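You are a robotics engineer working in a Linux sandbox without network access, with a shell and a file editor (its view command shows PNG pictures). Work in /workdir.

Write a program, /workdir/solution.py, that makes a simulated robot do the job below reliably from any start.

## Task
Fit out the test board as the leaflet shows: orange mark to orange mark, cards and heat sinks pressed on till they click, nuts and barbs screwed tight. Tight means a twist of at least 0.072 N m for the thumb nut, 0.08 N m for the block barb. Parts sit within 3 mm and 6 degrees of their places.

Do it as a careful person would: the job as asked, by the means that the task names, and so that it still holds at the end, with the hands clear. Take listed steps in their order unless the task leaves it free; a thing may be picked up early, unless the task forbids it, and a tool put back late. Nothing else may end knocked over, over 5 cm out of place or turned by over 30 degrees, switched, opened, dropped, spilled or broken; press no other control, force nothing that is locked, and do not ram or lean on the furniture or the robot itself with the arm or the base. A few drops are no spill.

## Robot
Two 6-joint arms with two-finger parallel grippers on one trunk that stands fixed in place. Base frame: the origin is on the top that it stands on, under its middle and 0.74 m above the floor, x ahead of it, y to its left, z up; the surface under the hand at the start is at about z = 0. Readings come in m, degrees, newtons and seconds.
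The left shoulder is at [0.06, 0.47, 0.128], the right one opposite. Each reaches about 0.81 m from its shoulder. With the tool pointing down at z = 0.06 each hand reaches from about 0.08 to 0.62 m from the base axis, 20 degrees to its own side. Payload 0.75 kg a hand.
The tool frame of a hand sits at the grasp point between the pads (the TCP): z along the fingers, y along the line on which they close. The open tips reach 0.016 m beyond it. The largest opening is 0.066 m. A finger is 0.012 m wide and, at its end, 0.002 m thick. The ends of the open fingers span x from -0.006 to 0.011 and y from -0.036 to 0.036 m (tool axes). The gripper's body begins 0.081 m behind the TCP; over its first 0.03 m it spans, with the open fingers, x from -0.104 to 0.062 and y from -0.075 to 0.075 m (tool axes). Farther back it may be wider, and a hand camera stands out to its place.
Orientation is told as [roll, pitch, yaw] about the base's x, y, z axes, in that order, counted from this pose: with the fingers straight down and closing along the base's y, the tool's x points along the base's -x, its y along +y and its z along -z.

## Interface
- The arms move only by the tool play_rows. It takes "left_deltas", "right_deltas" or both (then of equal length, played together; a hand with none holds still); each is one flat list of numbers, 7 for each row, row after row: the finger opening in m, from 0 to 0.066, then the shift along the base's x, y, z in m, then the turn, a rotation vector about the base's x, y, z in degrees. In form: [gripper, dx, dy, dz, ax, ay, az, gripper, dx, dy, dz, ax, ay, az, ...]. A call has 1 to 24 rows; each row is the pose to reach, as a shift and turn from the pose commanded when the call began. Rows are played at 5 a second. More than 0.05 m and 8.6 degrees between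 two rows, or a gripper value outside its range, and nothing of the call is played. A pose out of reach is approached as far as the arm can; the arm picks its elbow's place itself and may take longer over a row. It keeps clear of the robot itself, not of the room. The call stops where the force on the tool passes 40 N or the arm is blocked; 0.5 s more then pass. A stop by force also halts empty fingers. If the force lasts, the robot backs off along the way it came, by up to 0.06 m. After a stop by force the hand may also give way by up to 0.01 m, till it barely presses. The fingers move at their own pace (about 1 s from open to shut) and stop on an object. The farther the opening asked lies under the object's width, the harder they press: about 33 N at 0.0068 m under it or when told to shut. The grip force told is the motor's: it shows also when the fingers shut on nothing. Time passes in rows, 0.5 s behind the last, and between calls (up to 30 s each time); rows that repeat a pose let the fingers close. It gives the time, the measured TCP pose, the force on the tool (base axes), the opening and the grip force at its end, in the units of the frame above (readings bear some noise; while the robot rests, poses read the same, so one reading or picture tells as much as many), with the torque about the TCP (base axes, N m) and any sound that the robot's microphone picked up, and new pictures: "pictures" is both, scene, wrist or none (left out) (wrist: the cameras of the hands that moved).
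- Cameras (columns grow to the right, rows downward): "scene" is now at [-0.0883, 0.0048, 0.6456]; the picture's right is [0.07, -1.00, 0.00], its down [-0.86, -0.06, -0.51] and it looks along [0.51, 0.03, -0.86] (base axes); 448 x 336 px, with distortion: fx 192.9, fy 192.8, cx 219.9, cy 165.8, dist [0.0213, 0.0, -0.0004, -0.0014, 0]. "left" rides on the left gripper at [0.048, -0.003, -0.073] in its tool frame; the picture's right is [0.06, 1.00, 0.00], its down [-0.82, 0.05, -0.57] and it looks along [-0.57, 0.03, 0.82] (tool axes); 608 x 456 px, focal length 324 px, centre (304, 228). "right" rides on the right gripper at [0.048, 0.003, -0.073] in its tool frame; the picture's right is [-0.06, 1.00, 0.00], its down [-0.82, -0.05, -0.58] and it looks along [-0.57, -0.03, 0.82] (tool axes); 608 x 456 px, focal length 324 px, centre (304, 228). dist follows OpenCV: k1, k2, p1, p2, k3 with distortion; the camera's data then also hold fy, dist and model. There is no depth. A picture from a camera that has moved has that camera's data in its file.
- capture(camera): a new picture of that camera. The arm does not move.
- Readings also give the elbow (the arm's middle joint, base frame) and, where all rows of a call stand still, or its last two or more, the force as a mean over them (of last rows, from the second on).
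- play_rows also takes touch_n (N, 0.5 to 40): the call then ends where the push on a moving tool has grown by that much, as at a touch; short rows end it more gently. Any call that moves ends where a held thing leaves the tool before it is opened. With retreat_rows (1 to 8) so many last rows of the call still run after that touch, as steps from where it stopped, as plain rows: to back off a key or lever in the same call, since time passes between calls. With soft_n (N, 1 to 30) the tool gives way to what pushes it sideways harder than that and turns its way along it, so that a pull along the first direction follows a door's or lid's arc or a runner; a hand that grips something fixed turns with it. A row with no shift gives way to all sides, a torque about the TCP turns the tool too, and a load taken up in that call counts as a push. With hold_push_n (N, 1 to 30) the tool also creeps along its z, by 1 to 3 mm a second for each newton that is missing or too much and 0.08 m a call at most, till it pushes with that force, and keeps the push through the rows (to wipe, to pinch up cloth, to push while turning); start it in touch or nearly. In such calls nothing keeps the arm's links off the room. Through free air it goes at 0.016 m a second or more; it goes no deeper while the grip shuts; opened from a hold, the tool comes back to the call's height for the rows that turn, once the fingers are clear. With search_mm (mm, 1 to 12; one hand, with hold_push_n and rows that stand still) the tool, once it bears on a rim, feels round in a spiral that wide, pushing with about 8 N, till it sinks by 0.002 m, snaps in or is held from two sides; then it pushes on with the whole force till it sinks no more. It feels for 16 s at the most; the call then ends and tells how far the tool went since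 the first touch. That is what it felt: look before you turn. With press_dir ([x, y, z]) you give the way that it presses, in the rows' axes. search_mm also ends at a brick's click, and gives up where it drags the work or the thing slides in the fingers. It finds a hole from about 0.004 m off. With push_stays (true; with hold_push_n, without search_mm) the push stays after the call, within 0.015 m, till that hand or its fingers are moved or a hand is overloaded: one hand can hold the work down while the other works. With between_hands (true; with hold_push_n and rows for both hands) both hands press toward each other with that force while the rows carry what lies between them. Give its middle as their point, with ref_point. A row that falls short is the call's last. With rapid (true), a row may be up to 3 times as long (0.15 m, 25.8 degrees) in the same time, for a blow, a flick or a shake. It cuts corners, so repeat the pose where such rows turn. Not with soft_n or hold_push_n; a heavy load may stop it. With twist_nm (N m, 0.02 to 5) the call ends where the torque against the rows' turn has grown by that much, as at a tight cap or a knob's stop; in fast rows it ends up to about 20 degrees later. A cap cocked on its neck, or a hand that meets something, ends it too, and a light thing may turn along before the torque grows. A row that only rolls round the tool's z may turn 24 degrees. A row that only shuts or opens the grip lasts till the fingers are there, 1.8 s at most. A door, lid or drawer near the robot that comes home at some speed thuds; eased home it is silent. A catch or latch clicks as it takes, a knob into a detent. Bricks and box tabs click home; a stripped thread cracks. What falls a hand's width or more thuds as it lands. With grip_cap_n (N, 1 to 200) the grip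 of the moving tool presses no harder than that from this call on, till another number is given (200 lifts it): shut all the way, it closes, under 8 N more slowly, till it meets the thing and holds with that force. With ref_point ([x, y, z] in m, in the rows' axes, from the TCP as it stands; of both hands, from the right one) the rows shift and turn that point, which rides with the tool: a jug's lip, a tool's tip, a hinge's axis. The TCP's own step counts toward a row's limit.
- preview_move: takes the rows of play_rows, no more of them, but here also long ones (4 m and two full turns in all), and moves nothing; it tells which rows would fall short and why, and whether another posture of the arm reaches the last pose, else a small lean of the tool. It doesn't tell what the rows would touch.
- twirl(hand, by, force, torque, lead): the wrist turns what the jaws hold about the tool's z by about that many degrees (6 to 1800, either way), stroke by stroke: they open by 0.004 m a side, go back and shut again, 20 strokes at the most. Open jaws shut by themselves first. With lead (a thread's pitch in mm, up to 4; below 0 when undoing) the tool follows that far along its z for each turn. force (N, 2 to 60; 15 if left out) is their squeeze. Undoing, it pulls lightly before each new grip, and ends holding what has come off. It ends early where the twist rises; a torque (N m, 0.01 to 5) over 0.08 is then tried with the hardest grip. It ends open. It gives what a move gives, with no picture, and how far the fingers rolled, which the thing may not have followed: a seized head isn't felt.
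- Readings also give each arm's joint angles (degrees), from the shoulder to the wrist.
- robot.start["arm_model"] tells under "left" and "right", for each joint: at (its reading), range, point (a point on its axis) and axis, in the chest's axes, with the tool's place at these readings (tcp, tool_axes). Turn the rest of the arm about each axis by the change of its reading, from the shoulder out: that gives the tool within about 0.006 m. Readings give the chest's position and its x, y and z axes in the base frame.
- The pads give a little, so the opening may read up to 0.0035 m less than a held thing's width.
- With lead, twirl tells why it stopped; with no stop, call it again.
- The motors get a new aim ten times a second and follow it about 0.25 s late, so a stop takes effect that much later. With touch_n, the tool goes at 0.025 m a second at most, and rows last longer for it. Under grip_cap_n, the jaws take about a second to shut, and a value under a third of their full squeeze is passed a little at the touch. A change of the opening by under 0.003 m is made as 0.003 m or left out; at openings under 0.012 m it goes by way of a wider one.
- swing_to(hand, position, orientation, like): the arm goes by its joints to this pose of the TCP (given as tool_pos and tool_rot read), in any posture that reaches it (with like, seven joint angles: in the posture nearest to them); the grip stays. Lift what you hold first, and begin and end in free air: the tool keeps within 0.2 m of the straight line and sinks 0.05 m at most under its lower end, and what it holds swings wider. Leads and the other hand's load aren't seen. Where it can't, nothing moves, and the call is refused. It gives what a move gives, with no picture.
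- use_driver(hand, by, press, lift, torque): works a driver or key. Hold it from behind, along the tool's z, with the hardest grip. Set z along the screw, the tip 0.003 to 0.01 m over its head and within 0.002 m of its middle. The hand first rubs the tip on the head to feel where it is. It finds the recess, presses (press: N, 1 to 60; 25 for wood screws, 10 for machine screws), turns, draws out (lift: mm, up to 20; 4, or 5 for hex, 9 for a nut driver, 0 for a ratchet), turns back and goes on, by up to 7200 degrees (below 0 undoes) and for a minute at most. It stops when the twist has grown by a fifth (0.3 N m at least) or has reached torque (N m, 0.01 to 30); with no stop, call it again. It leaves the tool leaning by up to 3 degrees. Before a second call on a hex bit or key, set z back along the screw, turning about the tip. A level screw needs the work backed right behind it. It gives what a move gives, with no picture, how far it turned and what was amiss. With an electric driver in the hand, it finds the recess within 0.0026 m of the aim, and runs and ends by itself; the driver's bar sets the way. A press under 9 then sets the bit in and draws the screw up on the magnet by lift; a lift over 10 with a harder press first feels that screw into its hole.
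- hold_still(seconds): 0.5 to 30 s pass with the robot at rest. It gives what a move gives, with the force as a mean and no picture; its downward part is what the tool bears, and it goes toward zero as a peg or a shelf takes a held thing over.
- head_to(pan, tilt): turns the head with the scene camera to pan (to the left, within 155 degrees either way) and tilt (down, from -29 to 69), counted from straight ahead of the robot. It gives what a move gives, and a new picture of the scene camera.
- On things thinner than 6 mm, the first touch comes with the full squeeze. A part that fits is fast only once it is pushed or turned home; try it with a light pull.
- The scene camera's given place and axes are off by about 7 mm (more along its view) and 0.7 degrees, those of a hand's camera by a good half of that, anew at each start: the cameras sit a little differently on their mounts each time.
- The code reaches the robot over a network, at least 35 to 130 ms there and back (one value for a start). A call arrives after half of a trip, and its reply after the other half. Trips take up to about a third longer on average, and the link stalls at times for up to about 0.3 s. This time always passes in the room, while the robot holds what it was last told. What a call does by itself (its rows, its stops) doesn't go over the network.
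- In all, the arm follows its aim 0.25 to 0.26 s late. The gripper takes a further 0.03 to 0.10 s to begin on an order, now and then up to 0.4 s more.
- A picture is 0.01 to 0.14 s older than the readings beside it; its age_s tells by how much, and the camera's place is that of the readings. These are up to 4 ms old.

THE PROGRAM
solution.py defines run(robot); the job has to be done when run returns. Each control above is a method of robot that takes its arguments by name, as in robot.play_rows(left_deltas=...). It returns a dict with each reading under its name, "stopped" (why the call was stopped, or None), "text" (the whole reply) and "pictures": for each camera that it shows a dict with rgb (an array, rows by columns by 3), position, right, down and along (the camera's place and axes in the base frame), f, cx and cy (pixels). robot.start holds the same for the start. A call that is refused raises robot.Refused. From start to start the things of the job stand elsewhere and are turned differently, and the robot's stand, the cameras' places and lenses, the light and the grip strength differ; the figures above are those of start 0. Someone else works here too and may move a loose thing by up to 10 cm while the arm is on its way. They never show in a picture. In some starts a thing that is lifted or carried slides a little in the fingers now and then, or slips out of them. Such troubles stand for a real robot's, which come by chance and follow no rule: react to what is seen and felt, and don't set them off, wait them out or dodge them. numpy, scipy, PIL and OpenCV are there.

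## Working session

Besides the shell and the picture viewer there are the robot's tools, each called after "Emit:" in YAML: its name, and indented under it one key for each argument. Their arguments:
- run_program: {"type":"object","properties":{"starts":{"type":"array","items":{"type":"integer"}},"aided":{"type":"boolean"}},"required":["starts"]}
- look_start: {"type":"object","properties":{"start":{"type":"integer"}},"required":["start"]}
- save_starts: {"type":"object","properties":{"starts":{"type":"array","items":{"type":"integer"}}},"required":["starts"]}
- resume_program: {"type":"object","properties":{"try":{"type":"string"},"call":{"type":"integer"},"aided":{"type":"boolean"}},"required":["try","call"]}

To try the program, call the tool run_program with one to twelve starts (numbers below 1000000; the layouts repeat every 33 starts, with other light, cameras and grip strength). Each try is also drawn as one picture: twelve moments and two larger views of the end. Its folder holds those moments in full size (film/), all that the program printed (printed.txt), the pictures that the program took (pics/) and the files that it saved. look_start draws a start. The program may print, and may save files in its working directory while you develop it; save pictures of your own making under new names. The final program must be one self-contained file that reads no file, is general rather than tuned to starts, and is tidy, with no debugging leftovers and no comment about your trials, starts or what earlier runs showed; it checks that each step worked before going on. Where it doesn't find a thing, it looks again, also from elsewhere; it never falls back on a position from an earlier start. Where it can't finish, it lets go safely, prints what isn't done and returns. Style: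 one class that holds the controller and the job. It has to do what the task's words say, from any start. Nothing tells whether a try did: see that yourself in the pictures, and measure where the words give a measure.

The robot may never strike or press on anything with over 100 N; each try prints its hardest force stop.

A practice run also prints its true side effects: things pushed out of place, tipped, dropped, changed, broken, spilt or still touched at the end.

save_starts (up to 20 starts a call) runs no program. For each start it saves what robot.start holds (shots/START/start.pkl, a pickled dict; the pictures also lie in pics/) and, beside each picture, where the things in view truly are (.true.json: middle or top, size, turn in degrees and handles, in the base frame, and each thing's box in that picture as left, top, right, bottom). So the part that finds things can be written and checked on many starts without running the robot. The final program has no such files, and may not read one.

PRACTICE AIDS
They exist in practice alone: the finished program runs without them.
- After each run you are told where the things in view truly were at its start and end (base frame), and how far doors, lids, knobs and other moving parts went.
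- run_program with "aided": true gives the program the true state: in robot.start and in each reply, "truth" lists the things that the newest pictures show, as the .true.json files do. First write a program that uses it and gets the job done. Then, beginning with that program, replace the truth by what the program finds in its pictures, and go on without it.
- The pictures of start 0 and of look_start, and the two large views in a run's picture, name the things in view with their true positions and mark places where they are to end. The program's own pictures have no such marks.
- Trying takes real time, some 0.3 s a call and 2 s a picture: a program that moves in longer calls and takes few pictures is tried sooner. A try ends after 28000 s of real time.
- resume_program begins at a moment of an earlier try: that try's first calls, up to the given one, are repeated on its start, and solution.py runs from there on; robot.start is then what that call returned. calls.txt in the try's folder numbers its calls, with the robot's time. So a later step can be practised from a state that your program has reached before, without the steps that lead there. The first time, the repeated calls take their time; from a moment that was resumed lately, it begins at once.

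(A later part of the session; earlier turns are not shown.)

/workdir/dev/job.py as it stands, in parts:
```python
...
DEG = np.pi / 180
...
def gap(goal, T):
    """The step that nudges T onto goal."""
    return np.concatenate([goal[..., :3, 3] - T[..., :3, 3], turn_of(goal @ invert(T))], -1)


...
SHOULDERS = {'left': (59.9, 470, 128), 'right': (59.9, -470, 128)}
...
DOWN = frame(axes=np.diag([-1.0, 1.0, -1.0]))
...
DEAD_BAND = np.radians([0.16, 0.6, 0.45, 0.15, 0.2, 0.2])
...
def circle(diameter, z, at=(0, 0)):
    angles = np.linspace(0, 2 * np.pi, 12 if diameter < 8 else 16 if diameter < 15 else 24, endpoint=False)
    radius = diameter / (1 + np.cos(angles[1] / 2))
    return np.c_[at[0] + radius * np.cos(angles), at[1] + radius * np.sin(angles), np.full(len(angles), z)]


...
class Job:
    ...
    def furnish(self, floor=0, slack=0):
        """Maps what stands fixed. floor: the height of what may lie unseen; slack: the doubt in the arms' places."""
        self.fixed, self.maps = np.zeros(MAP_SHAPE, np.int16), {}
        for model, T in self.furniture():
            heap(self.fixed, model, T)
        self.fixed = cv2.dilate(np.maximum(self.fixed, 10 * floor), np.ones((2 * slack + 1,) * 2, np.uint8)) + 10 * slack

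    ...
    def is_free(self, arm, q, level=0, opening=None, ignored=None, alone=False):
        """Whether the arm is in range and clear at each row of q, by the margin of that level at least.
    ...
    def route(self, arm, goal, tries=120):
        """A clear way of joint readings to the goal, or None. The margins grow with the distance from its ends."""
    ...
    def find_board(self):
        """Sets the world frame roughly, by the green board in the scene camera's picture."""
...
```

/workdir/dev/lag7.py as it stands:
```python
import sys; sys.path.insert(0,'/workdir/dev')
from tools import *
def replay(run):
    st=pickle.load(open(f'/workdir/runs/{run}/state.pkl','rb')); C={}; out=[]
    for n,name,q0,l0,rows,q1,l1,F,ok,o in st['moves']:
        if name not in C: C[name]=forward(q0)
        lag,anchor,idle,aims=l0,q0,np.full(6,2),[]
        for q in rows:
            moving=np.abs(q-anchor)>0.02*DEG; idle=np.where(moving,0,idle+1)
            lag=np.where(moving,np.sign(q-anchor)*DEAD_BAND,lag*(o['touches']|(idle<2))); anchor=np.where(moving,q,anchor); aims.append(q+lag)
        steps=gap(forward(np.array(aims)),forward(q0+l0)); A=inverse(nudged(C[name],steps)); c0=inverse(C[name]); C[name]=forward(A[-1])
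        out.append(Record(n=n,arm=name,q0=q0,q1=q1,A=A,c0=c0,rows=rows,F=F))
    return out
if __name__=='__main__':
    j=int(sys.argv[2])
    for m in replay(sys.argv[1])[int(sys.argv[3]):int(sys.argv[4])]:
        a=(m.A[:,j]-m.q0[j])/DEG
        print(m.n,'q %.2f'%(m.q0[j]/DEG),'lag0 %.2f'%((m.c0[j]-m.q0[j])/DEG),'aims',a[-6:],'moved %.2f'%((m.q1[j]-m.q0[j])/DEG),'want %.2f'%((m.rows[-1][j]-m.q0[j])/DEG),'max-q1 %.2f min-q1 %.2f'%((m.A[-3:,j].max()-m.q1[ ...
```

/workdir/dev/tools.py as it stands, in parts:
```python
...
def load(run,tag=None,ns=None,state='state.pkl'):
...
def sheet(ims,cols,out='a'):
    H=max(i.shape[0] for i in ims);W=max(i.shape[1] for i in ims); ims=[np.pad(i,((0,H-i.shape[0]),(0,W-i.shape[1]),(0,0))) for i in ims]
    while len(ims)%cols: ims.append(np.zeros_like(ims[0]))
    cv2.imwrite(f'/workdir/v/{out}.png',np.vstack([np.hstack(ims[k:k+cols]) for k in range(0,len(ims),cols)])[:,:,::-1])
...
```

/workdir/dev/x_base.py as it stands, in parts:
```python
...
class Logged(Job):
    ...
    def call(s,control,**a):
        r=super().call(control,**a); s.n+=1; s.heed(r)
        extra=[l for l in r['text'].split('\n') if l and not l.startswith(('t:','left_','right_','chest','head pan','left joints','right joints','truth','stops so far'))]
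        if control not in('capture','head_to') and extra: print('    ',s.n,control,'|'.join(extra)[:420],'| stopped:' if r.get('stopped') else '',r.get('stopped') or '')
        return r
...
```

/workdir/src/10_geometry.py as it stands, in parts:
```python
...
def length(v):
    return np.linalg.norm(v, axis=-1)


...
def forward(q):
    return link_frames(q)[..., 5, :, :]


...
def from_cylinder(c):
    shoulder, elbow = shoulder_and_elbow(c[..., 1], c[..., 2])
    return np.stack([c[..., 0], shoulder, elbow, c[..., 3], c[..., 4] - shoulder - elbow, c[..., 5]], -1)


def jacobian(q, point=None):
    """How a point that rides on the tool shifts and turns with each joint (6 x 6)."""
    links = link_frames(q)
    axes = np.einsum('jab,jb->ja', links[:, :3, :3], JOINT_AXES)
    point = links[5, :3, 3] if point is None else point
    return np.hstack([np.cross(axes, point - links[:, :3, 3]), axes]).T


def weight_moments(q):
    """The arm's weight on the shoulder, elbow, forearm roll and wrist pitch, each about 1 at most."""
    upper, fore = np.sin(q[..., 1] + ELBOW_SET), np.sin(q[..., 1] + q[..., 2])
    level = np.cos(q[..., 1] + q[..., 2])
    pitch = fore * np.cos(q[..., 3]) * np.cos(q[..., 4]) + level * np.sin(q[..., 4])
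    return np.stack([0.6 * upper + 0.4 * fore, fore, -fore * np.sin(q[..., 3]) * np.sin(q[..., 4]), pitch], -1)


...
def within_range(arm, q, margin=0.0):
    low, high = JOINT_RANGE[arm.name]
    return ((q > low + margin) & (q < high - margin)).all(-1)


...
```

```bash
cd /workdir && cat > dev/lag8.py <<'EOF'
import sys; sys.path.insert(0,'/workdir/dev')
from lag7 import *
for run in sys.argv[1:]:
    M=replay(run); print(run)
    for m in M[2:]:
        if len(m.rows)==5 and np.ptp(m.rows[:,2])==0 or np.abs(m.q1-m.q0).max()>1.5*DEG and np.abs(m.rows[-1]-m.rows[-2]).max()==0:
            print(m.n,'q',(m.q1/DEG)[1:3].round(0),'moved',((m.q1-m.q0)/DEG)[[1,2,4]],'want',((m.rows[-1]-m.q0)/DEG)[[1,2,4]],'edge lag',((m.A[-2]-m.q1)/DEG)[[1,2,4]],'cart lag',fmt(gap(forward(m.A[-1]),forward(m.q1))))
EOF
sed -i 's/^from lag7 import \*/from lag7 import *\nfrom x_base import fmt/' dev/lag8.py; python3 dev/lag8.py 019_start1 019_start3 | cut -c1-200
```

```text
019_start1
4 q [18. 86.] moved [ 0.72  1.68 -3.63] want [ 0.26  2.17 -3.86] edge lag [-0.36  1.89 -3.01] cart lag [1.4 2.7 0.1 | 1.4 -2.0 0.1]
7 q [18. 87.] moved [ 0.54 -0.01 -0.05] want [0.75 0.   0.  ] edge lag [-0.11  1.28 -2.55] cart lag [1.3 2.6 -1.0 | 1.0 -1.9 0.1]
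9 q [37. 50.] moved [-3.51 10.44 -8.64] want [-3.86  9.95 -8.18] edge lag [-1.02 -0.44  0.41] cart lag [-0.1 0.8 8.5 | 0.4 -0.6 0.2]
11 q [37. 50.] moved [-0.02  0.08  0.07] want [0.75 0.   0.  ] edge lag [ 0.89 -0.86  0.5 ] cart lag [-0.4 1.8 1.8 | -0.0 -0.2 0.2]
13 q [39. 46.] moved [-3.23 10.99 -9.19] want [-3.95 11.11 -9.28] edge lag [-3.34  3.62 -3.54] cart lag [0.7 0.3 8.8 | 1.7 -2.6 0.0]
27 q [38. 48.] moved [ 0.09 -0.06  0.38] want [0.75 0.   0.  ] edge lag [-1.31  3.02 -3.49] cart lag [0.7 2.0 1.9 | 1.4 -2.0 0.1]
29 q [10. 92.] moved [ 0.6   3.67 -4.25] want [ 0.79  3.53 -4.35] edge lag [-0.08  1.51 -2.33] cart lag [0.7 2.3 -0.6 | 0.8 -1.9 -0.2]
43 q [11. 92.] moved [ 0.73  0.03 -0.06] want [0.75 0.   0.  ] edge lag [-0.04  1.03 -2.1 ] cart lag [0.4 2.6 -0.8 | 0.8 -1.9 0.0]
45 q [25. 73.] moved [ 0.14  3.01 -3.61] want [ 0.06  3.15 -3.69] edge lag [ 0.33  0.66 -1.09] cart lag [0.6 2.3 1.2 | 0.1 -1.5 -0.0]
54 q [26. 74.] moved [ 0.62  0.24 -0.16] want [0.75 0.   0.  ] edge lag [ 0.69 -0.06 -0.63] cart lag [0.7 2.5 -0.5 | -0.1 -1.2 -0.0]
56 q [12. 89.] moved [-0.17  3.54 -4.07] want [-0.01  3.36 -4.02] edge lag [ 0.1   0.3  -0.53] cart lag [0.8 1.9 0.0 | -0.2 -0.7 -0.1]
70 q [14. 89.] moved [ 0.62  0.08 -0.16] want [0.75 0.   0.  ] edge lag [ 1.08 -0.23 -0.15] cart lag [0.7 1.7 -2.3 | -0.5 -0.3 0.0]
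72 q [20. 76.] moved [-0.02  3.33 -3.88] want [-0.37  3.63 -3.93] edge lag [-0.82  0.45 -0.31] cart lag [-0.6 0.8 1.8 | 0.7 0.4 -0.1]
73 q [20. 77.] moved [-0.02  1.54 -0.91] want [ 0.    0.93 -0.73] edge lag [-0.17 -0.2  -0.12] cart lag [1.0 2.1 4.7 | 1.0 0.1 0.0]
81 q [19. 77.] moved [-0.02  0.08  0.05] want [0.75 0.   0.  ] edge lag [ 1.11 -0.46 -0.05] cart lag [0.9 2.2 -1.7 | 0.4 0.5 -0.0]
83 q [28. 65.] moved [-1.01  5.61 -6.36] want [-1.42  5.7  -6.1 ] edge lag [-1.44  0.93 -0.97] cart lag [-0.2 0.8 4.8 | 0.2 -1.6 0.2]
91 q [28. 66.] moved [ 0.61  0.1  -0.14] want [0.75 0.   0.  ] edge lag [ 0.09  0.37 -0.89] cart lag [0.1 2.0 2.4 | 0.2 -1.4 -0.0]
93 q [30. 63.] moved [ 0.02  4.14 -4.05] want [-0.09  3.84 -3.79] edge lag [-1.02  1.27 -1.56] cart lag [0.1 1.8 4.7 | 0.5 -1.8 0.1]
107 q [31. 63.] moved [ 0.64  0.18 -0.23] want [0.75 0.   0.  ] edge lag [-0.18  0.65 -1.39] cart lag [1.1 2.1 3.5 | 0.3 -1.9 0.2]
109 q [36. 49.] moved [-1.04  6.5  -4.79] want [-1.18  5.75 -4.4 ] edge lag [-1.76  0.94 -1.31] cart lag [0.6 1.7 8.1 | 0.7 -2.0 0.1]
120 q [37. 49.] moved [ 0.42 -0.1   0.13] want [0.75 0.   0.  ] edge lag [ 0.01  0.82 -1.42] cart lag [0.7 2.3 1.1 | 0.2 -1.6 0.1]
122 q [17. 82.] moved [ 0.03  3.69 -3.54] want [ 0.46  3.27 -3.5 ] edge lag [ 0.38  0.74 -1.35] cart lag [1.6 2.2 0.3 | 0.2 -1.6 -0.2]
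136 q [19. 82.] moved [0.44 0.1  0.01] want [0.75 0.   0.  ] edge lag [ 0.5   0.26 -1.05] cart lag [1.2 2.3 -0.6 | -0.1 -1.5 -0.1]
138 q [37. 54.] moved [-0.14  4.31 -4.22] want [-0.61  4.27 -4.22] edge lag [-0.78 -0.5   0.08] cart lag [0.4 2.7 6.6 | 0.2 -1.0 -0.1]
152 q [36. 55.] moved [0.12 0.14 0.02] want [0.75 0.   0.  ] edge lag [ 0.94 -0.66  0.02] cart lag [0.6 2.6 0.3 | -0.2 -0.7 0.1]
154 q [34. 55.] moved [-1.41  7.95 -6.83] want [-1.67  7.06 -6.17] edge lag [-1.96  1.63 -1.87] cart lag [0.6 1.2 6.2 | 0.6 -2.1 -0.0]
168 q [35. 54.] moved [ 0.31  0.11 -0.28] want [0.75 0.   0.  ] edge lag [-0.28  1.34 -1.69] cart lag [0.5 1.0 1.0 | 0.0 -1.7 -0.1]
170 q [11. 93.] moved [ 0.88  2.85 -3.55] want [ 0.93  2.91 -3.76] edge lag [-0.1   1.67 -2.53] cart lag [0.3 2.5 -1.1 | 0.8 -2.0 0.3]
177 q [13. 93.] moved [0.84 0.05 0.19] want [0.75 0.   0.  ] edge lag [ 0.09  1.14 -2.28] cart lag [0.3 2.6 -2.1 | 0.8 -1.8 0.2]
019_start3
4 q [17. 87.] moved [-0.71  4.43 -5.56] want [-0.61  3.57 -4.49] edge lag [-1.86  1.82 -2.62] cart lag [1.6 1.3 2.8 | 1.4 -2.0 0.3]
18 q [18. 87.] moved [0.51 0.04 0.14] want [0.75 0.   0.  ] edge lag [-0.14  1.37 -2.74] cart lag [2.3 2.1 -1.3 | 1.2 -2.0 -0.0]
20 q [37. 50.] moved [-2.94  9.53 -8.5 ] want [-3.26  8.94 -7.87] edge lag [-0.74 -0.83  0.51] cart lag [0.7 1.5 8.0 | 0.4 -0.7 -0.1]
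34 q [38. 50.] moved [ 0.69  0.31 -0.  ] want [0.75 0.   0.  ] edge lag [ 1.02 -1.57  0.47] cart lag [1.8 3.2 4.2 | 0.3 -0.7 0.0]
36 q [38. 47.] moved [ -4.94  14.08 -11.13] want [ -5.21  13.26 -10.55] edge lag [-3.14  3.25 -3.53] cart lag [0.6 1.8 9.0 | 2.0 -2.4 -0.1]
42 q [38. 48.] moved [-0.44  1.85 -1.81] want [-0.45  1.55 -1.8 ] edge lag [-2.98  3.17 -3.88] cart lag [1.6 2.8 8.0 | 2.2 -2.6 0.1]
50 q [38. 47.] moved [ 0.25 -0.18  0.03] want [0.75 0.   0.  ] edge lag [-1.41  3.52 -3.75] cart lag [0.4 1.3 0.3 | 1.3 -1.9 -0.0]
52 q [10. 92.] moved [ 0.5   3.48 -4.15] want [ 0.8   3.26 -4.16] edge lag [ 0.08  1.44 -2.6 ] cart lag [1.5 3.4 -1.3 | 1.0 -2.0 -0.2]
66 q [11. 92.] moved [ 0.68 -0.04  0.05] want [0.75 0.   0.  ] edge lag [ 0.15  1.03 -2.34] cart lag [2.4 2.3 -2.0 | 0.9 -1.9 -0.0]
68 q [25. 73.] moved [ 0.13  2.98 -3.63] want [ 0.09  3.18 -3.84] edge lag [ 0.57  0.62 -1.46] cart lag [1.8 3.3 -0.6 | 0.2 -1.7 -0.3]
70 q [25. 74.] moved [-0.48  1.23 -1.58] want [-0.93  1.34 -1.27] edge lag [-1.23  0.7  -1.12] cart lag [0.9 2.0 4.0 | 0.4 -1.8 -0.2]
82 q [25. 75.] moved [0.41 0.33 0.08] want [0.75 0.   0.  ] edge lag [ 0.88 -0.13 -1.06] cart lag [2.0 3.8 -1.6 | 0.1 -1.5 0.1]
84 q [12. 89.] moved [-0.49  3.84 -4.78] want [-0.18  3.43 -4.28] edge lag [-0.36  0.09 -0.43] cart lag [1.6 1.9 0.2 | -0.1 -0.6 -0.1]
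97 q [14. 89.] moved [ 0.69 -0.06  0.13] want [0.75 0.   0.  ] edge lag [ 0.88 -0.28 -0.45] cart lag [2.3 1.9 -0.6 | -0.1 -0.8 -0.1]
99 q [19. 76.] moved [ 0.26  3.54 -3.95] want [ 0.12  3.59 -4.01] edge lag [ 1.11 -0.34 -0.1 ] cart lag [1.6 2.7 0.1 | 0.5 0.3 -0.0]
113 q [21. 76.] moved [ 0.78 -0.05 -0.01] want [0.75 0.   0.  ] edge lag [ 1.2  -0.77  0.1 ] cart lag [1.5 2.7 -0.9 | 0.3 0.3 -0.1]
115 q [28. 66.] moved [-1.03  6.34 -6.5 ] want [-1.46  5.94 -6.06] edge lag [-1.21  0.44 -0.92] cart lag [1.9 1.5 5.4 | 0.3 -1.9 0.1]
117 q [28. 66.] moved [ 0.26 -0.16  0.37] want [0.75 0.   0.  ] edge lag [ 0.44  0.2  -1.1 ] cart lag [1.8 2.6 0.3 | 0.1 -1.6 0.1]
119 q [30. 63.] moved [ 0.04  4.18 -3.89] want [ 0.09  3.84 -3.93] edge lag [ 0.13  0.78 -1.74] cart lag [2.5 3.2 2.4 | 0.4 -2.0 0.3]
133 q [31. 62.] moved [ 0.35 -0.15  0.16] want [0.75 0.   0.  ] edge lag [ 0.46  0.51 -1.69] cart lag [2.6 3.0 -1.5 | 0.1 -1.8 0.1]
135 q [37. 48.] moved [-0.02  4.13 -3.45] want [-0.73  4.49 -3.63] edge lag [-1.43  0.42 -1.04] cart lag [1.4 2.1 7.8 | 0.6 -2.0 0.3]
137 q [37. 49.] moved [-0.32  1.79 -1.51] want [-0.88  2.25 -2.13] edge lag [-1.95  1.23 -1.65] cart lag [1.3 1.4 8.4 | 0.8 -2.2 0.2]
149 q [37. 51.] moved [0.65 0.24 0.09] want [0.75 0.   0.  ] edge lag [ 0.19  0.26 -1.4 ] cart lag [2.9 2.7 2.4 | 0.4 -2.0 0.2]
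151 q [18. 82.] moved [-0.05  4.14 -3.78] want [ 0.04  3.4  -3.57] edge lag [-0.17  0.5  -1.38] cart lag [2.2 2.9 5.8 | 0.7 -2.2 -0.0]
157 q [19. 82.] moved [ 0.69 -0.08  0.2 ] want [0.75 0.   0.  ] edge lag [ 0.51  0.25 -1.48] cart lag [2.7 3.0 -0.6 | 0.2 -1.9 0.0]
159 q [37. 54.] moved [ 0.04  4.09 -3.94] want [-0.72  4.35 -4.07] edge lag [-0.73 -0.92  0.43] cart lag [2.2 1.6 8.4 | 0.2 -1.1 0.2]
162 q [36. 56.] moved [-0.62  1.41 -1.69] want [-0.7   1.45 -1.66] edge lag [-0.77 -0.88  0.45] cart lag [1.2 2.1 8.6 | 0.2 -1.1 0.1]
173 q [37. 56.] moved [ 0.44  0.35 -0.7 ] want [0.75 0.   0.  ] edge lag [ 1.33 -1.66  0.68] cart lag [2.7 2.6 1.9 | -0.4 -0.9 0.1]
175 q [34. 54.] moved [-1.85  5.58 -4.73] want [-2.02  5.89 -4.94] edge lag [-2.03  1.48 -2.01] cart lag [1.7 1.3 7.6 | 0.5 -2.6 0.1]
176 q [34. 55.] moved [-0.06  1.54 -0.84] want [ 0.    1.16 -1.01] edge lag [-1.4   1.16 -2.2 ] cart lag [2.6 3.1 9.0 | 1.0 -2.9 0.1]
187 q [34. 55.] moved [0.18 0.01 0.09] want [0.75 0.   0.  ] edge lag [-0.16  1.03 -2.08] cart lag [1.9 3.1 1.5 | 0.5 -2.2 0.0]
189 q [11. 93.] moved [ 0.92  2.85 -3.73] want [ 1.17  2.78 -3.76] edge lag [ 0.29  1.16 -2.47] cart lag [1.7 4.2 -1.3 | 1.0 -1.9 -0.1]
203 q [13. 93.] moved [ 0.62 -0.02  0.07] want [0.75 0.   0.  ] edge lag [ 0.4   0.73 -2.24] cart lag [2.1 3.7 -2.3 | 0.8 -1.9 0.1]
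```

```bash
cd /workdir && grep -h -o "commanded pose.*" runs/01[34]*/out.txt | sed 's/[-0-9.]\+/N/g' | cut -c1-200 | sort | uniq -c | sort -rn | head; grep -h -E "twirl|hold|push" runs/014_start0/out.txt | cut -c1-420 | head -12; python3 - <<'EOF'
import pickle
s=pickle.load(open('/workdir/shots/0/start.pkl','rb')); print([k for k in s]); print(s['text'][:1500])
EOF
```

```text
      2 commanded pose is now the measured one | stopped: stopped in row N (left hand): the force on the tool passed its limit at N N (the readings are from after the stop); the commanded pose is now the meas
      2 commanded pose is now the measured one
      1 commanded pose is now the measured one | stopped: stopped in row N (right hand): the held thing left the tool; the commanded pose is now the measured one
      1 commanded pose is now the measured one | stopped: stopped in row N (right hand): the force on the tool passed its limit at N N (the readings are from after the stop); the commanded pose is now the mea
      1 commanded pose is now the measured one | stopped: stopped in row N (left hand): the held thing left the tool; the commanded pose is now the measured one
     288 twirl fingers rolled: 342.0|strokes: 8|stopped: the arm has no room for the strokes | stopped: the arm has no room for the strokes
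 288 twirled [0.4 0.1 -3.7 | 0.6 2.7 -156.1] F [-0.4 -0.2 -0.3] w 13.9 
     347 twirl fingers rolled: 360.0|strokes: 7  
 347 twirled [-0.8 1.1 6.6 | -1.0 0.4 1.0] F [-0.3 -0.9  0.5] w 65.7 
     349 twirl fingers rolled: 760.0|strokes: 7  
 349 twirled [0.1 -0.3 4.8 | -3.3 5.3 -156.2] F [-1.  -0.2 -0.9] w 45.9 
     351 twirl fingers rolled: 832.0|strokes: 6  
 351 twirled [0.1 -0.0 0.2 | -3.6 5.4 -163.2] F [-1.7 -2.5 -0.9] w 47.1 
     353 twirl fingers rolled: 257.0|strokes: 4|stopped: the twist at the wrist rose to the torque asked for | stopped: the twist at the wrist rose to the torque asked for
 353 twirled [0.7 0.4 -0.5 | -2.0 1.7 -22.3] F [0.8 2.8 0.3] w 48.0 
['stopped', 'text', 't', 'left_tool_pos', 'left_tool_rot', 'left_force', 'left_ft_torque', 'left_grip_width', 'left_gripper_force', 'left_joint angles', 'left_elbow', 'right_tool_pos', 'right_tool_rot', 'right_force', 'right_ft_torque', 'right_grip_width', 'right_gripper_force', 'right_joint angles', 'right_elbow', 'chest position', 'chest axes', 'head pan, tilt', 'pictures', 'arm_model']
t: 0.0
left_tool_pos: [0.3168, 0.2736, 0.2978]
left_tool_rot: [0.6, 0.6, 0.0]
left_force: [0.1, 0.0, 0.2]
left_ft_torque: [-0.01, -0.04, 0.01]
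left_grip_width: 0.066
left_gripper_force: 0.1
left_joint angles: [37.4, -4.9, 0.0, 82.4, 0.0, 103.4, 37.4]
left_elbow: [0.0868, 0.4501, 0.4318]
right_tool_pos: [0.3483, -0.0534, 0.2295]
right_tool_rot: [-0.8, 0.8, 0.3]
right_force: [-0.2, -1.2, -0.2]
right_ft_torque: [0.0, 0.0, -0.02]
right_grip_width: 0.066
right_gripper_force: 0.1
right_joint angles: [55.2, 36.4, 0.0, 35.2, 0.2, 109.5, 54.9]
right_elbow: [0.189, -0.2841, 0.3341]
chest position: [-0.0002, 0.0, 0.1281]
chest axes: [[1.0, 0.0, 0.0], [0.0, 1.0, 0.0], [0.0, 0.0, 1.0]]
head pan, tilt: [3.8, 59.1]
```

```bash
cd /workdir && cat > solution.py <<'EOF'
import sys; sys.path.insert(0,'/workdir/dev')
from x_base import *
def run(robot):
    j=Logged(robot); L=[]; j.random=np.random.default_rng(j.start_no)
    j.find_board(); j.furnish(60,20)
    a=j.arms[j.start_no%2]; sg=1 if a.name=='right' else -1; u=j.random.uniform
    C=[a.q.copy()]; T=forward(C[0])
    j.call('swing_to',hand=a.name,position=((T[:3,3]+SHOULDERS[a.name])/1000).tolist(),orientation=Rotation.from_matrix((T@DOWN)[:3,:3]).as_euler('xyz',degrees=True).tolist())
    def go(tag,rows,**o):
        st=gap(forward(rows),forward(C[0])); q0=a.q
        r=j.call('play_rows',**{a.name+'_deltas':np.c_[np.full(len(st),0.066),st[:,:3]/1000,st[:,3:]/DEG].ravel().tolist()},pictures='none',**o)
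        L.append((tag,rows,q0,a.q,a.force,r[a.name+'_ft_torque'],r['t'],r['stopped'] or 'out of reach' in r['text'])); C[0]=rows[-1]; pickle.dump(L,open('L.pkl','wb'))
    k=0
    while k<20:
        lean=u(0,1)<0.4
        q=from_cylinder(np.array([sg*u(-10,55)*DEG,u(280,570),u(130,260),lean*u(-0.8,0.8),np.pi-lean*u(-0.3,1.2),u(-2.4,2.4)]))
        if not (within_range(a,q,6*DEG) and j.is_free(a,q[None],4)[0]): continue
        way=j.route(a,q)
        if way is None: continue
        k+=1; way=np.vstack([C[0],way]); st=gap(forward(way[1:]),forward(way[:-1])); cl=np.r_[0,np.cumsum(np.maximum(length(st[:,:3])/50,length(st[:,3:])/(15*DEG))+1e-9)]
        t=np.linspace(0,cl[-1],int(cl[-1])+3)[1:]; rows=np.stack([np.interp(t,cl,w) for w in way.T],-1)
        for part in np.array_split(rows,-(-len(rows)//24)): go('travel',part,rapid=True)
        s=j.random.choice([-1,1],6); amp=np.array([1,2.2,2,1.2,1.2,1.2])*DEG
        for sign,tag in((1,'out'),(-1,'back'),(1,'out'),(1,'pulse'),(1,'pulse')):
            if tag=='pulse': e=edge+0.25*DEG*s; go(tag,np.array([e,e,e-s*0.8*DEAD_BAND]))
            else: e=q+sign*s*amp; go(tag,np.array([C[0]+(e-C[0])*0.4,C[0]+(e-C[0])*0.8,e,e,e-sign*s*0.8*DEAD_BAND]))
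            edge=e
EOF
```

```text
(no output)
```

Emit:
run_program:
  starts: [0,1,4,5]
  aided: true

```text
start 0: the program ran to its end; ended at 191 s after 125 calls; force stops 0; side effects: none; picture: runs/020_start0/film.png
truly, at the start (base frame, m): processor middle [0.243, -0.183, 0.016], turned 0.0 degrees; water block middle [0.416, -0.236, 0.014], turned -174.0 degrees; mounting spring middle [0.43, -0.151, 0.009], turned -143.0 degrees; narrow heat sink middle [0.298, 0.428, 0.007], turned 167.0 degrees; long heat sink middle [0.055, 0.15, 0.007], turned 35.0 degrees; square heat sink middle [0.487, 0.466, 0.008], turned -48.0 degrees; thumb nut middle [0.193, 0.047, 0.008], turned 87.0 degrees; thumb nut middle [0.136, -0.098, 0.008], turned 3.0 degrees; thumb nut middle [0.068, -0.311, 0.008], turned -9.0 degrees; thumb nut middle [0.069, -0.225, 0.008], turned 89.0 degrees; block barb middle [0.317, -0.274, 0.014], turned -47.0 degrees; block barb middle [0.564, -0.176, 0.01], turned 1.0 degrees; memory stick middle [0.295, 0.308, 0.022], turned -90.0 degrees; memory stick middle [0.295, 0.276, 0.022], turned -90.0 degrees; memory stick middle [0.295, 0.244, 0.022], turned 90.0 degrees; memory stick middle [0.295, 0.212, 0.022], turned -90.0 degrees
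truly, at the end (base frame, m): processor middle [0.243, -0.183, 0.016], turned 0.0 degrees; water block middle [0.416, -0.236, 0.014], turned -174.0 degrees; narrow heat sink middle [0.298, 0.428, 0.007], turned 167.0 degrees; long heat sink middle [0.055, 0.15, 0.007], turned 35.0 degrees; square heat sink middle [0.487, 0.466, 0.008], turned -48.0 degrees; thumb nut middle [0.193, 0.047, 0.008], turned 87.0 degrees; thumb nut middle [0.136, -0.098, 0.008], turned 3.0 degrees; thumb nut middle [0.068, -0.311, 0.008], turned -9.0 degrees; thumb nut middle [0.069, -0.225, 0.008], turned 89.0 degrees; block barb middle [0.317, -0.274, 0.014], turned -47.0 degrees; block barb middle [0.564, -0.176, 0.01], turned 1.0 degrees; memory stick middle [0.295, 0.308, 0.022], turned -90.0 degrees; memory stick middle [0.295, 0.276, 0.022], turned -90.0 degrees; memory stick middle [0.295, 0.244, 0.022], turned 90.0 degrees; memory stick middle [0.295, 0.212, 0.022], turned -90.0 degrees; graphics card middle [0.499, 0.262, 0.008], turned -87.0 degrees

start 1: the program ran to its end; ended at 200 s after 125 calls; force stops 0; side effects: none; picture: runs/020_start1/film.png
truly, at the start (base frame, m): processor middle [0.242, -0.209, 0.012], turned 0.0 degrees; water block middle [0.438, -0.254, 0.014], turned 152.0 degrees; mounting spring middle [0.329, -0.236, 0.013], turned -124.0 degrees; mounting spring middle [0.462, -0.139, 0.009], turned 139.0 degrees; narrow heat sink middle [0.12, 0.072, 0.007], turned 43.0 degrees; long heat sink middle [0.176, 0.358, 0.007], turned 162.0 degrees; square heat sink middle [0.498, 0.442, 0.008], turned -74.0 degrees; thumb nut middle [0.481, -0.068, 0.008], turned 85.0 degrees; thumb nut middle [0.17, -0.122, 0.008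], turned 155.0 degrees; thumb nut middle [0.212, -0.102, 0.013], turned -111.0 degrees; thumb nut middle [0.036, -0.138, 0.008], turned 23.0 degrees; block barb middle [0.145, -0.054, 0.01], turned -110.0 degrees; block barb middle [0.378, -0.144, 0.01], turned -125.0 degrees; memory stick middle [0.295, 0.308, 0.022], turned -90.0 degrees; memory stick middle [0.295, 0.276, 0.022], turned -90.0 degrees; memory stick middle [0.295, 0.244, 0.022], turned 90.0 degrees
truly, at the end (base frame, m): processor middle [0.242, -0.209, 0.012], turned 0.0 degrees; water block middle [0.438, -0.254, 0.014], turned 152.0 degrees; mounting spring middle [0.329, -0.236, 0.013], turned -124.0 degrees; mounting spring middle [0.153, 0.0, 0.009], turned 81.0 degrees; mounting spring middle [0.462, -0.139, 0.009], turned 139.0 degrees; narrow heat sink middle [0.12, 0.072, 0.007], turned 43.0 degrees; long heat sink middle [0.176, 0.358, 0.007], turned 162.0 degrees; square heat sink middle [0.498, 0.442, 0.008], turned -74.0 degrees; thumb nut middle [0.481, -0.068, 0.008], turned 85.0 degrees; thumb nut middle [0.17, -0.122, 0.008], turned 155.0 degrees; thumb nut middle [0.212, -0.102, 0.013], turned -111.0 degrees; thumb nut middle [0.036, -0.138, 0.008], turned 23.0 degrees; block barb middle [0.145, -0.054, 0.01], turned -110.0 degrees; block barb middle [0.378, -0.144, 0.01], turned -125.0 degrees; memory stick middle [0.295, 0.308, 0.022], turned -90.0 degrees; memory stick middle [0.295, 0.276, 0.022], turned -90.0 degrees

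start 4: the program ran to its end; ended at 201 s after 126 calls; force stops 0; side effects: none; picture: runs/020_start4/film.png
truly, at the start (base frame, m): processor middle [0.281, -0.18, 0.014], turned -18.0 degrees; water block middle [0.457, -0.202, 0.014], turned 100.0 degrees; narrow heat sink middle [0.245, 0.508, 0.007], turned 52.0 degrees; long heat sink middle [0.348, 0.469, 0.007], turned 133.0 degrees; square heat sink middle [0.105, 0.261, 0.008], turned -66.0 degrees; thumb nut middle [0.163, -0.104, 0.008], turned -95.0 degrees; thumb nut middle [0.144, 0.03, 0.008], turned -61.0 degrees; thumb nut middle [0.485, -0.065, 0.008], turned 0.0 degrees; block barb middle [0.425, -0.132, 0.01], turned -129.0 degrees; block barb middle [0.267, -0.312, 0.014], turned 149.0 degrees; memory stick middle [0.295, 0.308, 0.022], turned -90.0 degrees; memory stick middle [0.295, 0.276, 0.022], turned -90.0 degrees; memory stick middle [0.295, 0.244, 0.022], turned 90.0 degrees; memory stick middle [0.295, 0.212, 0.022], turned -90.0 degrees; graphics card middle [0.427, 0.285, 0.036], turned -90.0 degrees; leaflet middle [0.62, 0.091, 0.133], turned -92.0 degrees
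truly, at the end (base frame, m): processor middle [0.281, -0.18, 0.014], turned -18.0 degrees; water block middle [0.457, -0.202, 0.014], turned 100.0 degrees; narrow heat sink middle [0.245, 0.508, 0.007], turned 52.0 degrees; long heat sink middle [0.348, 0.469, 0.007], turned 133.0 degrees; square heat sink middle [0.105, 0.261, 0.008], turned -66.0 degrees; thumb nut middle [0.166, 0.102, 0.008], turned 94.0 degrees; block barb middle [0.425, -0.132, 0.01], turned -129.0 degrees; block barb middle [0.267, -0.312, 0.014], turned 149.0 degrees; memory stick middle [0.295, 0.308, 0.022], turned -90.0 degrees; memory stick middle [0.295, 0.276, 0.022], turned -90.0 degrees; memory stick middle [0.295, 0.244, 0.022], turned 90.0 degrees; memory stick middle [0.295, 0.212, 0.022], turned -90.0 degrees; graphics card middle [0.427, 0.285, 0.036], turned -90.0 degrees; silver bent tube middle [0.332, -0.446, 0.052], turned 34.0 degrees; green bent tube middle [0.331, -0.493, 0.04], turned -18.0 degrees; gold bent tube middle [0.323, -0.541, 0.041], turned -27.0 degrees

start 5: the program ran to its end; ended at 201 s after 125 calls; force stops 0; side effects: none; picture: runs/020_start5/film.png
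truly, at the start (base frame, m): processor middle [0.303, -0.239, 0.01], turned -19.0 degrees; water block middle [0.531, -0.348, 0.014], turned 150.0 degrees; mounting spring middle [0.303, -0.372, 0.013], turned -177.0 degrees; mounting spring middle [0.164, -0.292, 0.009], turned -139.0 degrees; narrow heat sink middle [0.084, 0.248, 0.007], turned -48.0 degrees; long heat sink middle [0.075, 0.126, 0.007], turned -60.0 degrees; square heat sink middle [0.51, 0.285, 0.008], turned -3.0 degrees; thumb nut middle [0.474, 0.138, 0.008], turned 17.0 degrees; thumb nut middle [0.354, -0.236, 0.012], turned 1.0 degrees; thumb nut middle [0.17, -0.215, 0.008], turned 121.0 degrees; thumb nut middle [0.076, -0.296, 0.008], turned 57.0 degrees; block barb middle [0.451, -0.235, 0.01], turned 4.0 degrees; block barb middle [0.116, -0.191, 0.01], turned 78.0 degrees; memory stick middle [0.295, 0.258, 0.022], turned -90.0 degrees; memory stick middle [0.295, 0.226, 0.022], turned -90.0 degrees; memory stick middle [0.295, 0.194, 0.022], turned 90.0 degrees
truly, at the end (base frame, m): processor middle [0.303, -0.239, 0.01], turned -19.0 degrees; water block middle [0.531, -0.348, 0.014], turned 150.0 degrees; mounting spring middle [0.164, -0.292, 0.009], turned -139.0 degrees; narrow heat sink middle [0.084, 0.248, 0.007], turned -48.0 degrees; long heat sink middle [0.075, 0.126, 0.007], turned -60.0 degrees; square heat sink middle [0.51, 0.285, 0.008], turned -3.0 degrees; thumb nut middle [0.474, 0.138, 0.008], turned 17.0 degrees; thumb nut middle [0.354, -0.236, 0.012], turned 1.0 degrees; thumb nut middle [0.17, -0.215, 0.008], turned 121.0 degrees; thumb nut middle [0.076, -0.296, 0.008], turned 57.0 degrees; block barb middle [0.451, -0.235, 0.01], turned 4.0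 degrees; block barb middle [0.116, -0.191, 0.01], turned 78.0 degrees; memory stick middle [0.295, 0.258, 0.022], turned -90.0 degrees; memory stick middle [0.295, 0.226, 0.022], turned -90.0 degrees; memory stick middle [0.295, 0.194, 0.022], turned 90.0 degrees; memory stick middle [0.295, 0.162, 0.022], turned -90.0 degrees
```

```bash
cd /workdir; cat > dev/lag9.py <<'EOF'
import sys; sys.path.insert(0,'/workdir/dev')
from tools import *
ims=[]
for run in sys.argv[1:]:
    L=pickle.load(open(f'/workdir/runs/{run}/L.pkl','rb')); print(run,sum(bool(l[-1]) for l in L))
    D=[(l[0],l[3],l[1][-2]-l[3],np.sign(l[1][-2]-l[1][-1]),l[3]-l[2]) for l in L if l[0]!='travel']
    q=np.array([d[1] for d in D]); e=np.array([d[2] for d in D])/DEG; s=np.array([d[3] for d in D]); mv=np.array([d[4] for d in D])/DEG; pulse=np.array([d[0]=='pulse' for d in D])
    M=np.c_[np.zeros(len(q)),weight_moments(q),np.zeros(len(q))]
    for j in range(6):
        A=np.c_[np.ones(len(q)),M[:,j],s[:,j],s[:,j]*np.abs(M[:,j])]; k=~pulse
        c=np.linalg.lstsq(A[k],e[k,j],rcond=None)[0]; r=e[:,j]-A@c
        print(' j',j,'off,sag,band,band*m',c,'res sd %.2f'%r[k].std(),' pulse: bias %.2f sd %.2f'%((r*s[:,j])[pulse].mean(),r[pulse].std()),'moved %.2f+-%.2f'%((mv*s)[pulse,j].mean(),(mv*s)[pulse,j].std()),'m range',M[:,j].min().round(2),M[:,j].max().round(2))
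        if j in(1,2,4):
            im=np.full((260,300,3),255,np.uint8)
            for m,y,sg,p in zip(M[:,j],e[:,j],s[:,j],pulse): cv2.circle(im,(int(150+m*140),int(130-y*60)),2,(255,0,0) if sg>0 else (0,0,255),1 if p else -1)
            cv2.line(im,(0,130),(300,130),(0,0,0)); cv2.line(im,(150,0),(150,260),(0,0,0)); ims.append(im)
sheet(ims,3)
EOF
python3 dev/lag9.py 020_start0 020_start1 020_start4 020_start5
```

```text
020_start0 0
 j 0 off,sag,band,band*m [-0.02  0.    0.18  0.  ] res sd 0.09  pulse: bias 0.01 sd 0.10 moved 0.26+-0.13 m range 0.0 0.0
 j 1 off,sag,band,band*m [ 0.02 -1.49  0.18  0.87] res sd 0.12  pulse: bias -0.01 sd 0.15 moved 0.24+-0.13 m range 0.38 0.87
 j 2 off,sag,band,band*m [ 0.56 -1.18  1.65 -1.24] res sd 0.18  pulse: bias -0.06 sd 0.24 moved 0.30+-0.18 m range 0.93 1.0
 j 3 off,sag,band,band*m [ 0.04 -0.49  0.1  -0.13] res sd 0.15  pulse: bias -0.01 sd 0.13 moved 0.25+-0.16 m range -0.44 0.46
 j 4 off,sag,band,band*m [ 0.1  -0.21  0.17  0.19] res sd 0.14  pulse: bias -0.02 sd 0.19 moved 0.23+-0.19 m range -0.25 0.63
 j 5 off,sag,band,band*m [-0.03  0.    0.14  0.  ] res sd 0.20  pulse: bias 0.01 sd 0.18 moved 0.22+-0.20 m range 0.0 0.0
020_start1 0
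 j 0 off,sag,band,band*m [-0.01  0.    0.12  0.  ] res sd 0.10  pulse: bias -0.00 sd 0.11 moved 0.25+-0.11 m range 0.0 0.0
 j 1 off,sag,band,band*m [-0.24 -1.08  0.31  0.62] res sd 0.15  pulse: bias 0.03 sd 0.16 moved 0.21+-0.14 m range 0.38 0.93
 j 2 off,sag,band,band*m [-0.07 -0.4   0.27  0.22] res sd 0.24  pulse: bias -0.04 sd 0.18 moved 0.27+-0.17 m range 0.88 1.0
 j 3 off,sag,band,band*m [ 0.02 -0.51  0.12 -0.  ] res sd 0.14  pulse: bias 0.04 sd 0.19 moved 0.21+-0.18 m range -0.63 0.55
 j 4 off,sag,band,band*m [-0.04 -0.3   0.19 -0.14] res sd 0.20  pulse: bias 0.04 sd 0.18 moved 0.22+-0.21 m range -0.24 0.65
 j 5 off,sag,band,band*m [-0.04  0.    0.17  0.  ] res sd 0.19  pulse: bias 0.02 sd 0.21 moved 0.27+-0.29 m range 0.0 0.0
020_start4 0
 j 0 off,sag,band,band*m [-0.01  0.    0.18  0.  ] res sd 0.11  pulse: bias 0.00 sd 0.10 moved 0.22+-0.10 m range 0.0 0.0
 j 1 off,sag,band,band*m [-0.01 -1.43  0.32  0.61] res sd 0.17  pulse: bias 0.05 sd 0.12 moved 0.22+-0.14 m range 0.36 0.93
 j 2 off,sag,band,band*m [-0.49 -0.08  1.66 -1.22] res sd 0.28  pulse: bias -0.07 sd 0.24 moved 0.29+-0.23 m range 0.91 1.0
 j 3 off,sag,band,band*m [-0.01 -0.31  0.13 -0.16] res sd 0.16  pulse: bias 0.02 sd 0.18 moved 0.21+-0.19 m range -0.63 0.59
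 j 4 off,sag,band,band*m [ 0.08 -0.27  0.18 -0.14] res sd 0.18  pulse: bias 0.04 sd 0.18 moved 0.21+-0.20 m range -0.25 0.84
 j 5 off,sag,band,band*m [0.03 0.   0.12 0.  ] res sd 0.20  pulse: bias -0.01 sd 0.24 moved 0.24+-0.24 m range 0.0 0.0
020_start5 0
 j 0 off,sag,band,band*m [-0.01  0.    0.16  0.  ] res sd 0.09  pulse: bias 0.01 sd 0.12 moved 0.25+-0.13 m range 0.0 0.0
 j 1 off,sag,band,band*m [-0.15 -1.21  0.19  0.84] res sd 0.13  pulse: bias 0.04 sd 0.14 moved 0.21+-0.15 m range 0.39 0.81
 j 2 off,sag,band,band*m [ 1.42 -1.91 -0.85  1.27] res sd 0.16  pulse: bias 0.12 sd 0.19 moved 0.23+-0.21 m range 0.9 1.0
 j 3 off,sag,band,band*m [ 0.02 -0.46  0.11  0.1 ] res sd 0.11  pulse: bias -0.02 sd 0.17 moved 0.26+-0.15 m range -0.65 0.45
 j 4 off,sag,band,band*m [-0.02  0.    0.15  0.15] res sd 0.17  pulse: bias -0.07 sd 0.20 moved 0.27+-0.24 m range -0.33 0.67
 j 5 off,sag,band,band*m [-0.01  0.    0.11  0.  ] res sd 0.14  pulse: bias 0.05 sd 0.18 moved 0.22+-0.21 m range 0.0 0.0
```

View /workdir/v/a.png

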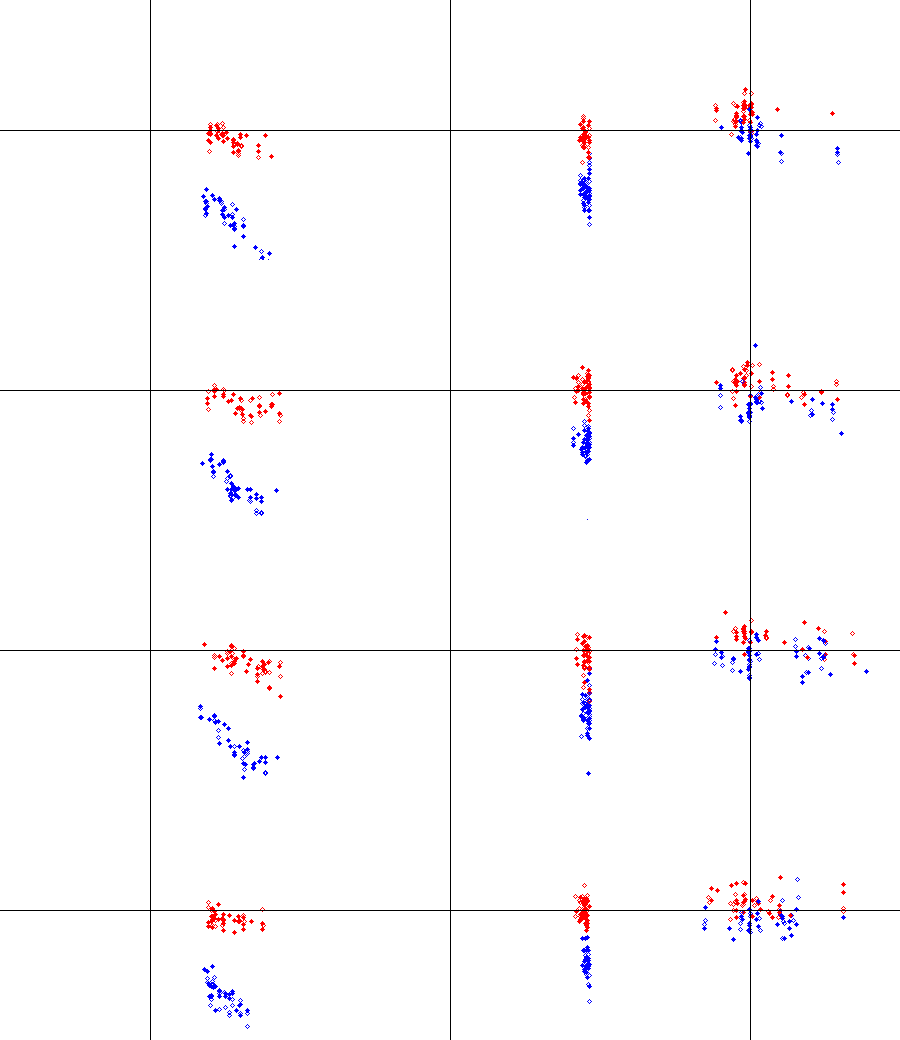

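```bash
cd /workdir && cat > dev/lag10.py <<'EOF'
import sys; sys.path.insert(0,'/workdir/dev')
from lag7 import *
M=[m for r in('019_start0','019_start1','019_start3') for m in replay(r)]
for name,sel in(('pulse',lambda m:len(m.rows)==3 and np.ptp(m.rows,axis=0).max()==0),('still',lambda m:len(m.rows)==2),('dip',lambda m:len(m.rows)==5 and np.ptp(m.rows[:,2])==0)):
    S=[m for m in M if sel(m)]; want=np.array([m.rows[-1]-m.q0 for m in S])/DEG; got=np.array([m.q1-m.q0 for m in S])/DEG; led=np.abs(want)>0.02
    print(name,len(S),'idle rms',np.array([np.sqrt((got[~led[:,j],j]**2).mean()) for j in range(6)]),'idle median',np.array([np.median(np.abs(got[~led[:,j],j])) for j in range(6)]),'n led',led.sum(0))
    if name=='pulse':
        for j in range(6):
            w,g=want[led[:,j],j],got[led[:,j],j]; g=g*np.sign(w); w=np.abs(w)
            print('  ',j,*['want %.2f got %.2f+-%.2f (%d)'%(w[k].mean(),g[k].mean(),g[k].std(),k.sum()) for lo,hi in((0,0.07),(0.07,0.15),(0.15,0.3),(0.3,1)) for k in[(w>lo)&(w<=hi)] if k.sum()>3],sep=' | ')
EOF
python3 dev/lag10.py
```

```text
pulse 409 idle rms [0.03 0.04 0.14 0.06 0.18 0.06] idle median [0.01 0.02 0.05 0.03 0.09 0.02] n led [ 14 216  86 194 169 184]
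   | 0 | want 0.06 got 0.01+-0.02 (5) | want 0.09 got 0.01+-0.06 (4)
   | 1 | want 0.06 got 0.05+-0.10 (9) | want 0.11 got 0.04+-0.08 (73) | want 0.21 got 0.09+-0.12 (78) | want 0.52 got 0.30+-0.28 (54)
   | 2 | want 0.12 got 0.02+-0.15 (21) | want 0.21 got 0.22+-0.33 (35) | want 0.44 got 0.50+-0.41 (21)
   | 3 | want 0.07 got 0.06+-0.09 (22) | want 0.10 got 0.11+-0.10 (118) | want 0.20 got 0.14+-0.12 (43) | want 0.39 got 0.42+-0.15 (11)
   | 4 | want 0.12 got 0.11+-0.20 (61) | want 0.20 got 0.22+-0.17 (74) | want 0.45 got 0.32+-0.36 (25)
   | 5 | want 0.05 got 0.07+-0.14 (14) | want 0.11 got 0.15+-0.18 (68) | want 0.20 got 0.30+-0.17 (76) | want 0.38 got 0.44+-0.23 (26)
still 42 idle rms [0.01 0.04 0.13 0.03 0.17 0.02] idle median [0.   0.02 0.04 0.   0.02 0.  ] n led [0 0 0 0 0 0]
dip 42 idle rms [0.03  nan 0.18 0.09 0.2  0.05] idle median [0.03  nan 0.1  0.05 0.11 0.03] n led [ 0 42  0  0  0  0]/workdir/dev/lag10.py:6: RuntimeWarning: Mean of empty slice.
  print(name,len(S),'idle rms',np.array([np.sqrt((got[~led[:,j],j]**2).mean()) for j in range(6)]),'idle median',np.array([np.median(np.abs(got[~led[:,j],j])) for j in range(6)]),'n led',led.sum(0))
numpy/_core/_methods.py:144: RuntimeWarning: invalid value encountered in scalar divide
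  ret = ret.dtype.type(ret / rcount)
numpy/_core/fromnumeric.py:3860: RuntimeWarning: Mean of empty slice.
  return _methods._mean(a, axis=axis, dtype=dtype,
```

```bash
cd /workdir && cat > dev/lag11.py <<'EOF'
import sys; sys.path.insert(0,'/workdir/dev')
from tools import *
for run in sys.argv[1:]:
    L=pickle.load(open(f'/workdir/runs/{run}/L.pkl','rb')); print(run)
    q=np.array([l[3] for l in L]); e=np.array([l[1][-1]-l[3] for l in L])/DEG
    tau=np.array([jacobian(l[3]).T@np.r_[l[4]/1000,l[5]] for l in L]); M=np.c_[np.zeros(len(q)),weight_moments(q),np.zeros(len(q))]
    for j in range(6):
        A=np.c_[np.ones(len(q)),M[:,j],e[:,j]]; c=np.linalg.lstsq(A,tau[:,j],rcond=None)[0]
        print(' j',j,'tau = c + m + lag(deg):',c.round(3),'res %.3f'%(tau[:,j]-A@c).std(),'sd %.3f'%tau[:,j].std())
EOF
python3 dev/lag11.py 020_start0 020_start1; grep -E "pressed|snap" runs/014_start4/out.txt | cut -c1-200 | head -12
```

```text
020_start0
 j 0 tau = c + m + lag(deg): [-0.01  0.   -0.26] res 0.215 sd 0.217
 j 1 tau = c + m + lag(deg): [-0.05  0.72  0.22] res 0.356 sd 0.371
 j 2 tau = c + m + lag(deg): [ 1.95 -3.21 -2.19] res 0.717 sd 0.978
 j 3 tau = c + m + lag(deg): [-0.02  0.2   0.04] res 0.105 sd 0.108
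 j 4 tau = c + m + lag(deg): [-0.05  0.21  0.11] res 0.606 sd 0.607
 j 5 tau = c + m + lag(deg): [-0.    0.   -0.01] res 0.025 sd 0.026
020_start1
 j 0 tau = c + m + lag(deg): [-0.05  0.   -0.26] res 0.291 sd 0.292
 j 1 tau = c + m + lag(deg): [0.28 0.08 0.15] res 0.502 sd 0.505
 j 2 tau = c + m + lag(deg): [ 0.7  -1.49 -1.6 ] res 0.984 sd 1.147
 j 3 tau = c + m + lag(deg): [-0.    0.02 -0.03] res 0.111 sd 0.111
 j 4 tau = c + m + lag(deg): [-0.04 -0.13 -0.1 ] res 0.817 sd 0.818
 j 5 tau = c + m + lag(deg): [-0.    0.   -0.03] res 0.026 sd 0.026
 162 pressed 12 [0.3 -1.0 1.4 | -0.6 -0.2 -0.0] F [-0.1  2.1 14.1] w 30.8 
     164 play_rows heard: snap  
 164 pressed 22 [0.2 -1.1 -0.3 | -1.2 -0.4 -0.1] F [-7.4 10.8 23.4] w 30.8 
 166 pressed 30 [0.5 -3.5 -3.7 | -1.8 -0.7 -0.1] F [ 1.5 -1.6  0. ] w 30.8 
 235 pressed 12 [-0.1 -0.3 1.5 | -0.8 -0.2 -0.0] F [ 0.5 -1.2 14. ] w 12.7 
     237 play_rows heard: snap|stops so far: 1, the hardest at 42 N  
 237 pressed 22 [-0.4 -0.4 0.5 | -1.1 -0.2 -0.0] F [-1.6  5.7 22.6] w 12.7 
 239 pressed 30 [-0.1 -1.6 -2.7 | -1.8 -0.3 0.0] F [-5.5 12.4 31.5] w 12.9 
 276 pressed 12 [1.2 -1.2 4.4 | -0.5 -0.6 0.2] F [-1.6  0.8 14.3] w 5.9 
     278 play_rows heard: snap|stops so far: 1, the hardest at 42 N  
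 278 pressed 22 [0.5 -1.1 0.6 | -0.7 -0.6 0.2] F [-3.8  5.6 21.6] w 5.9 
 280 pressed 30 [3.6 -1.0 -10.0 | -1.3 -0.9 0.1] F [-7.  10.6 28.7] w 5.9 
```

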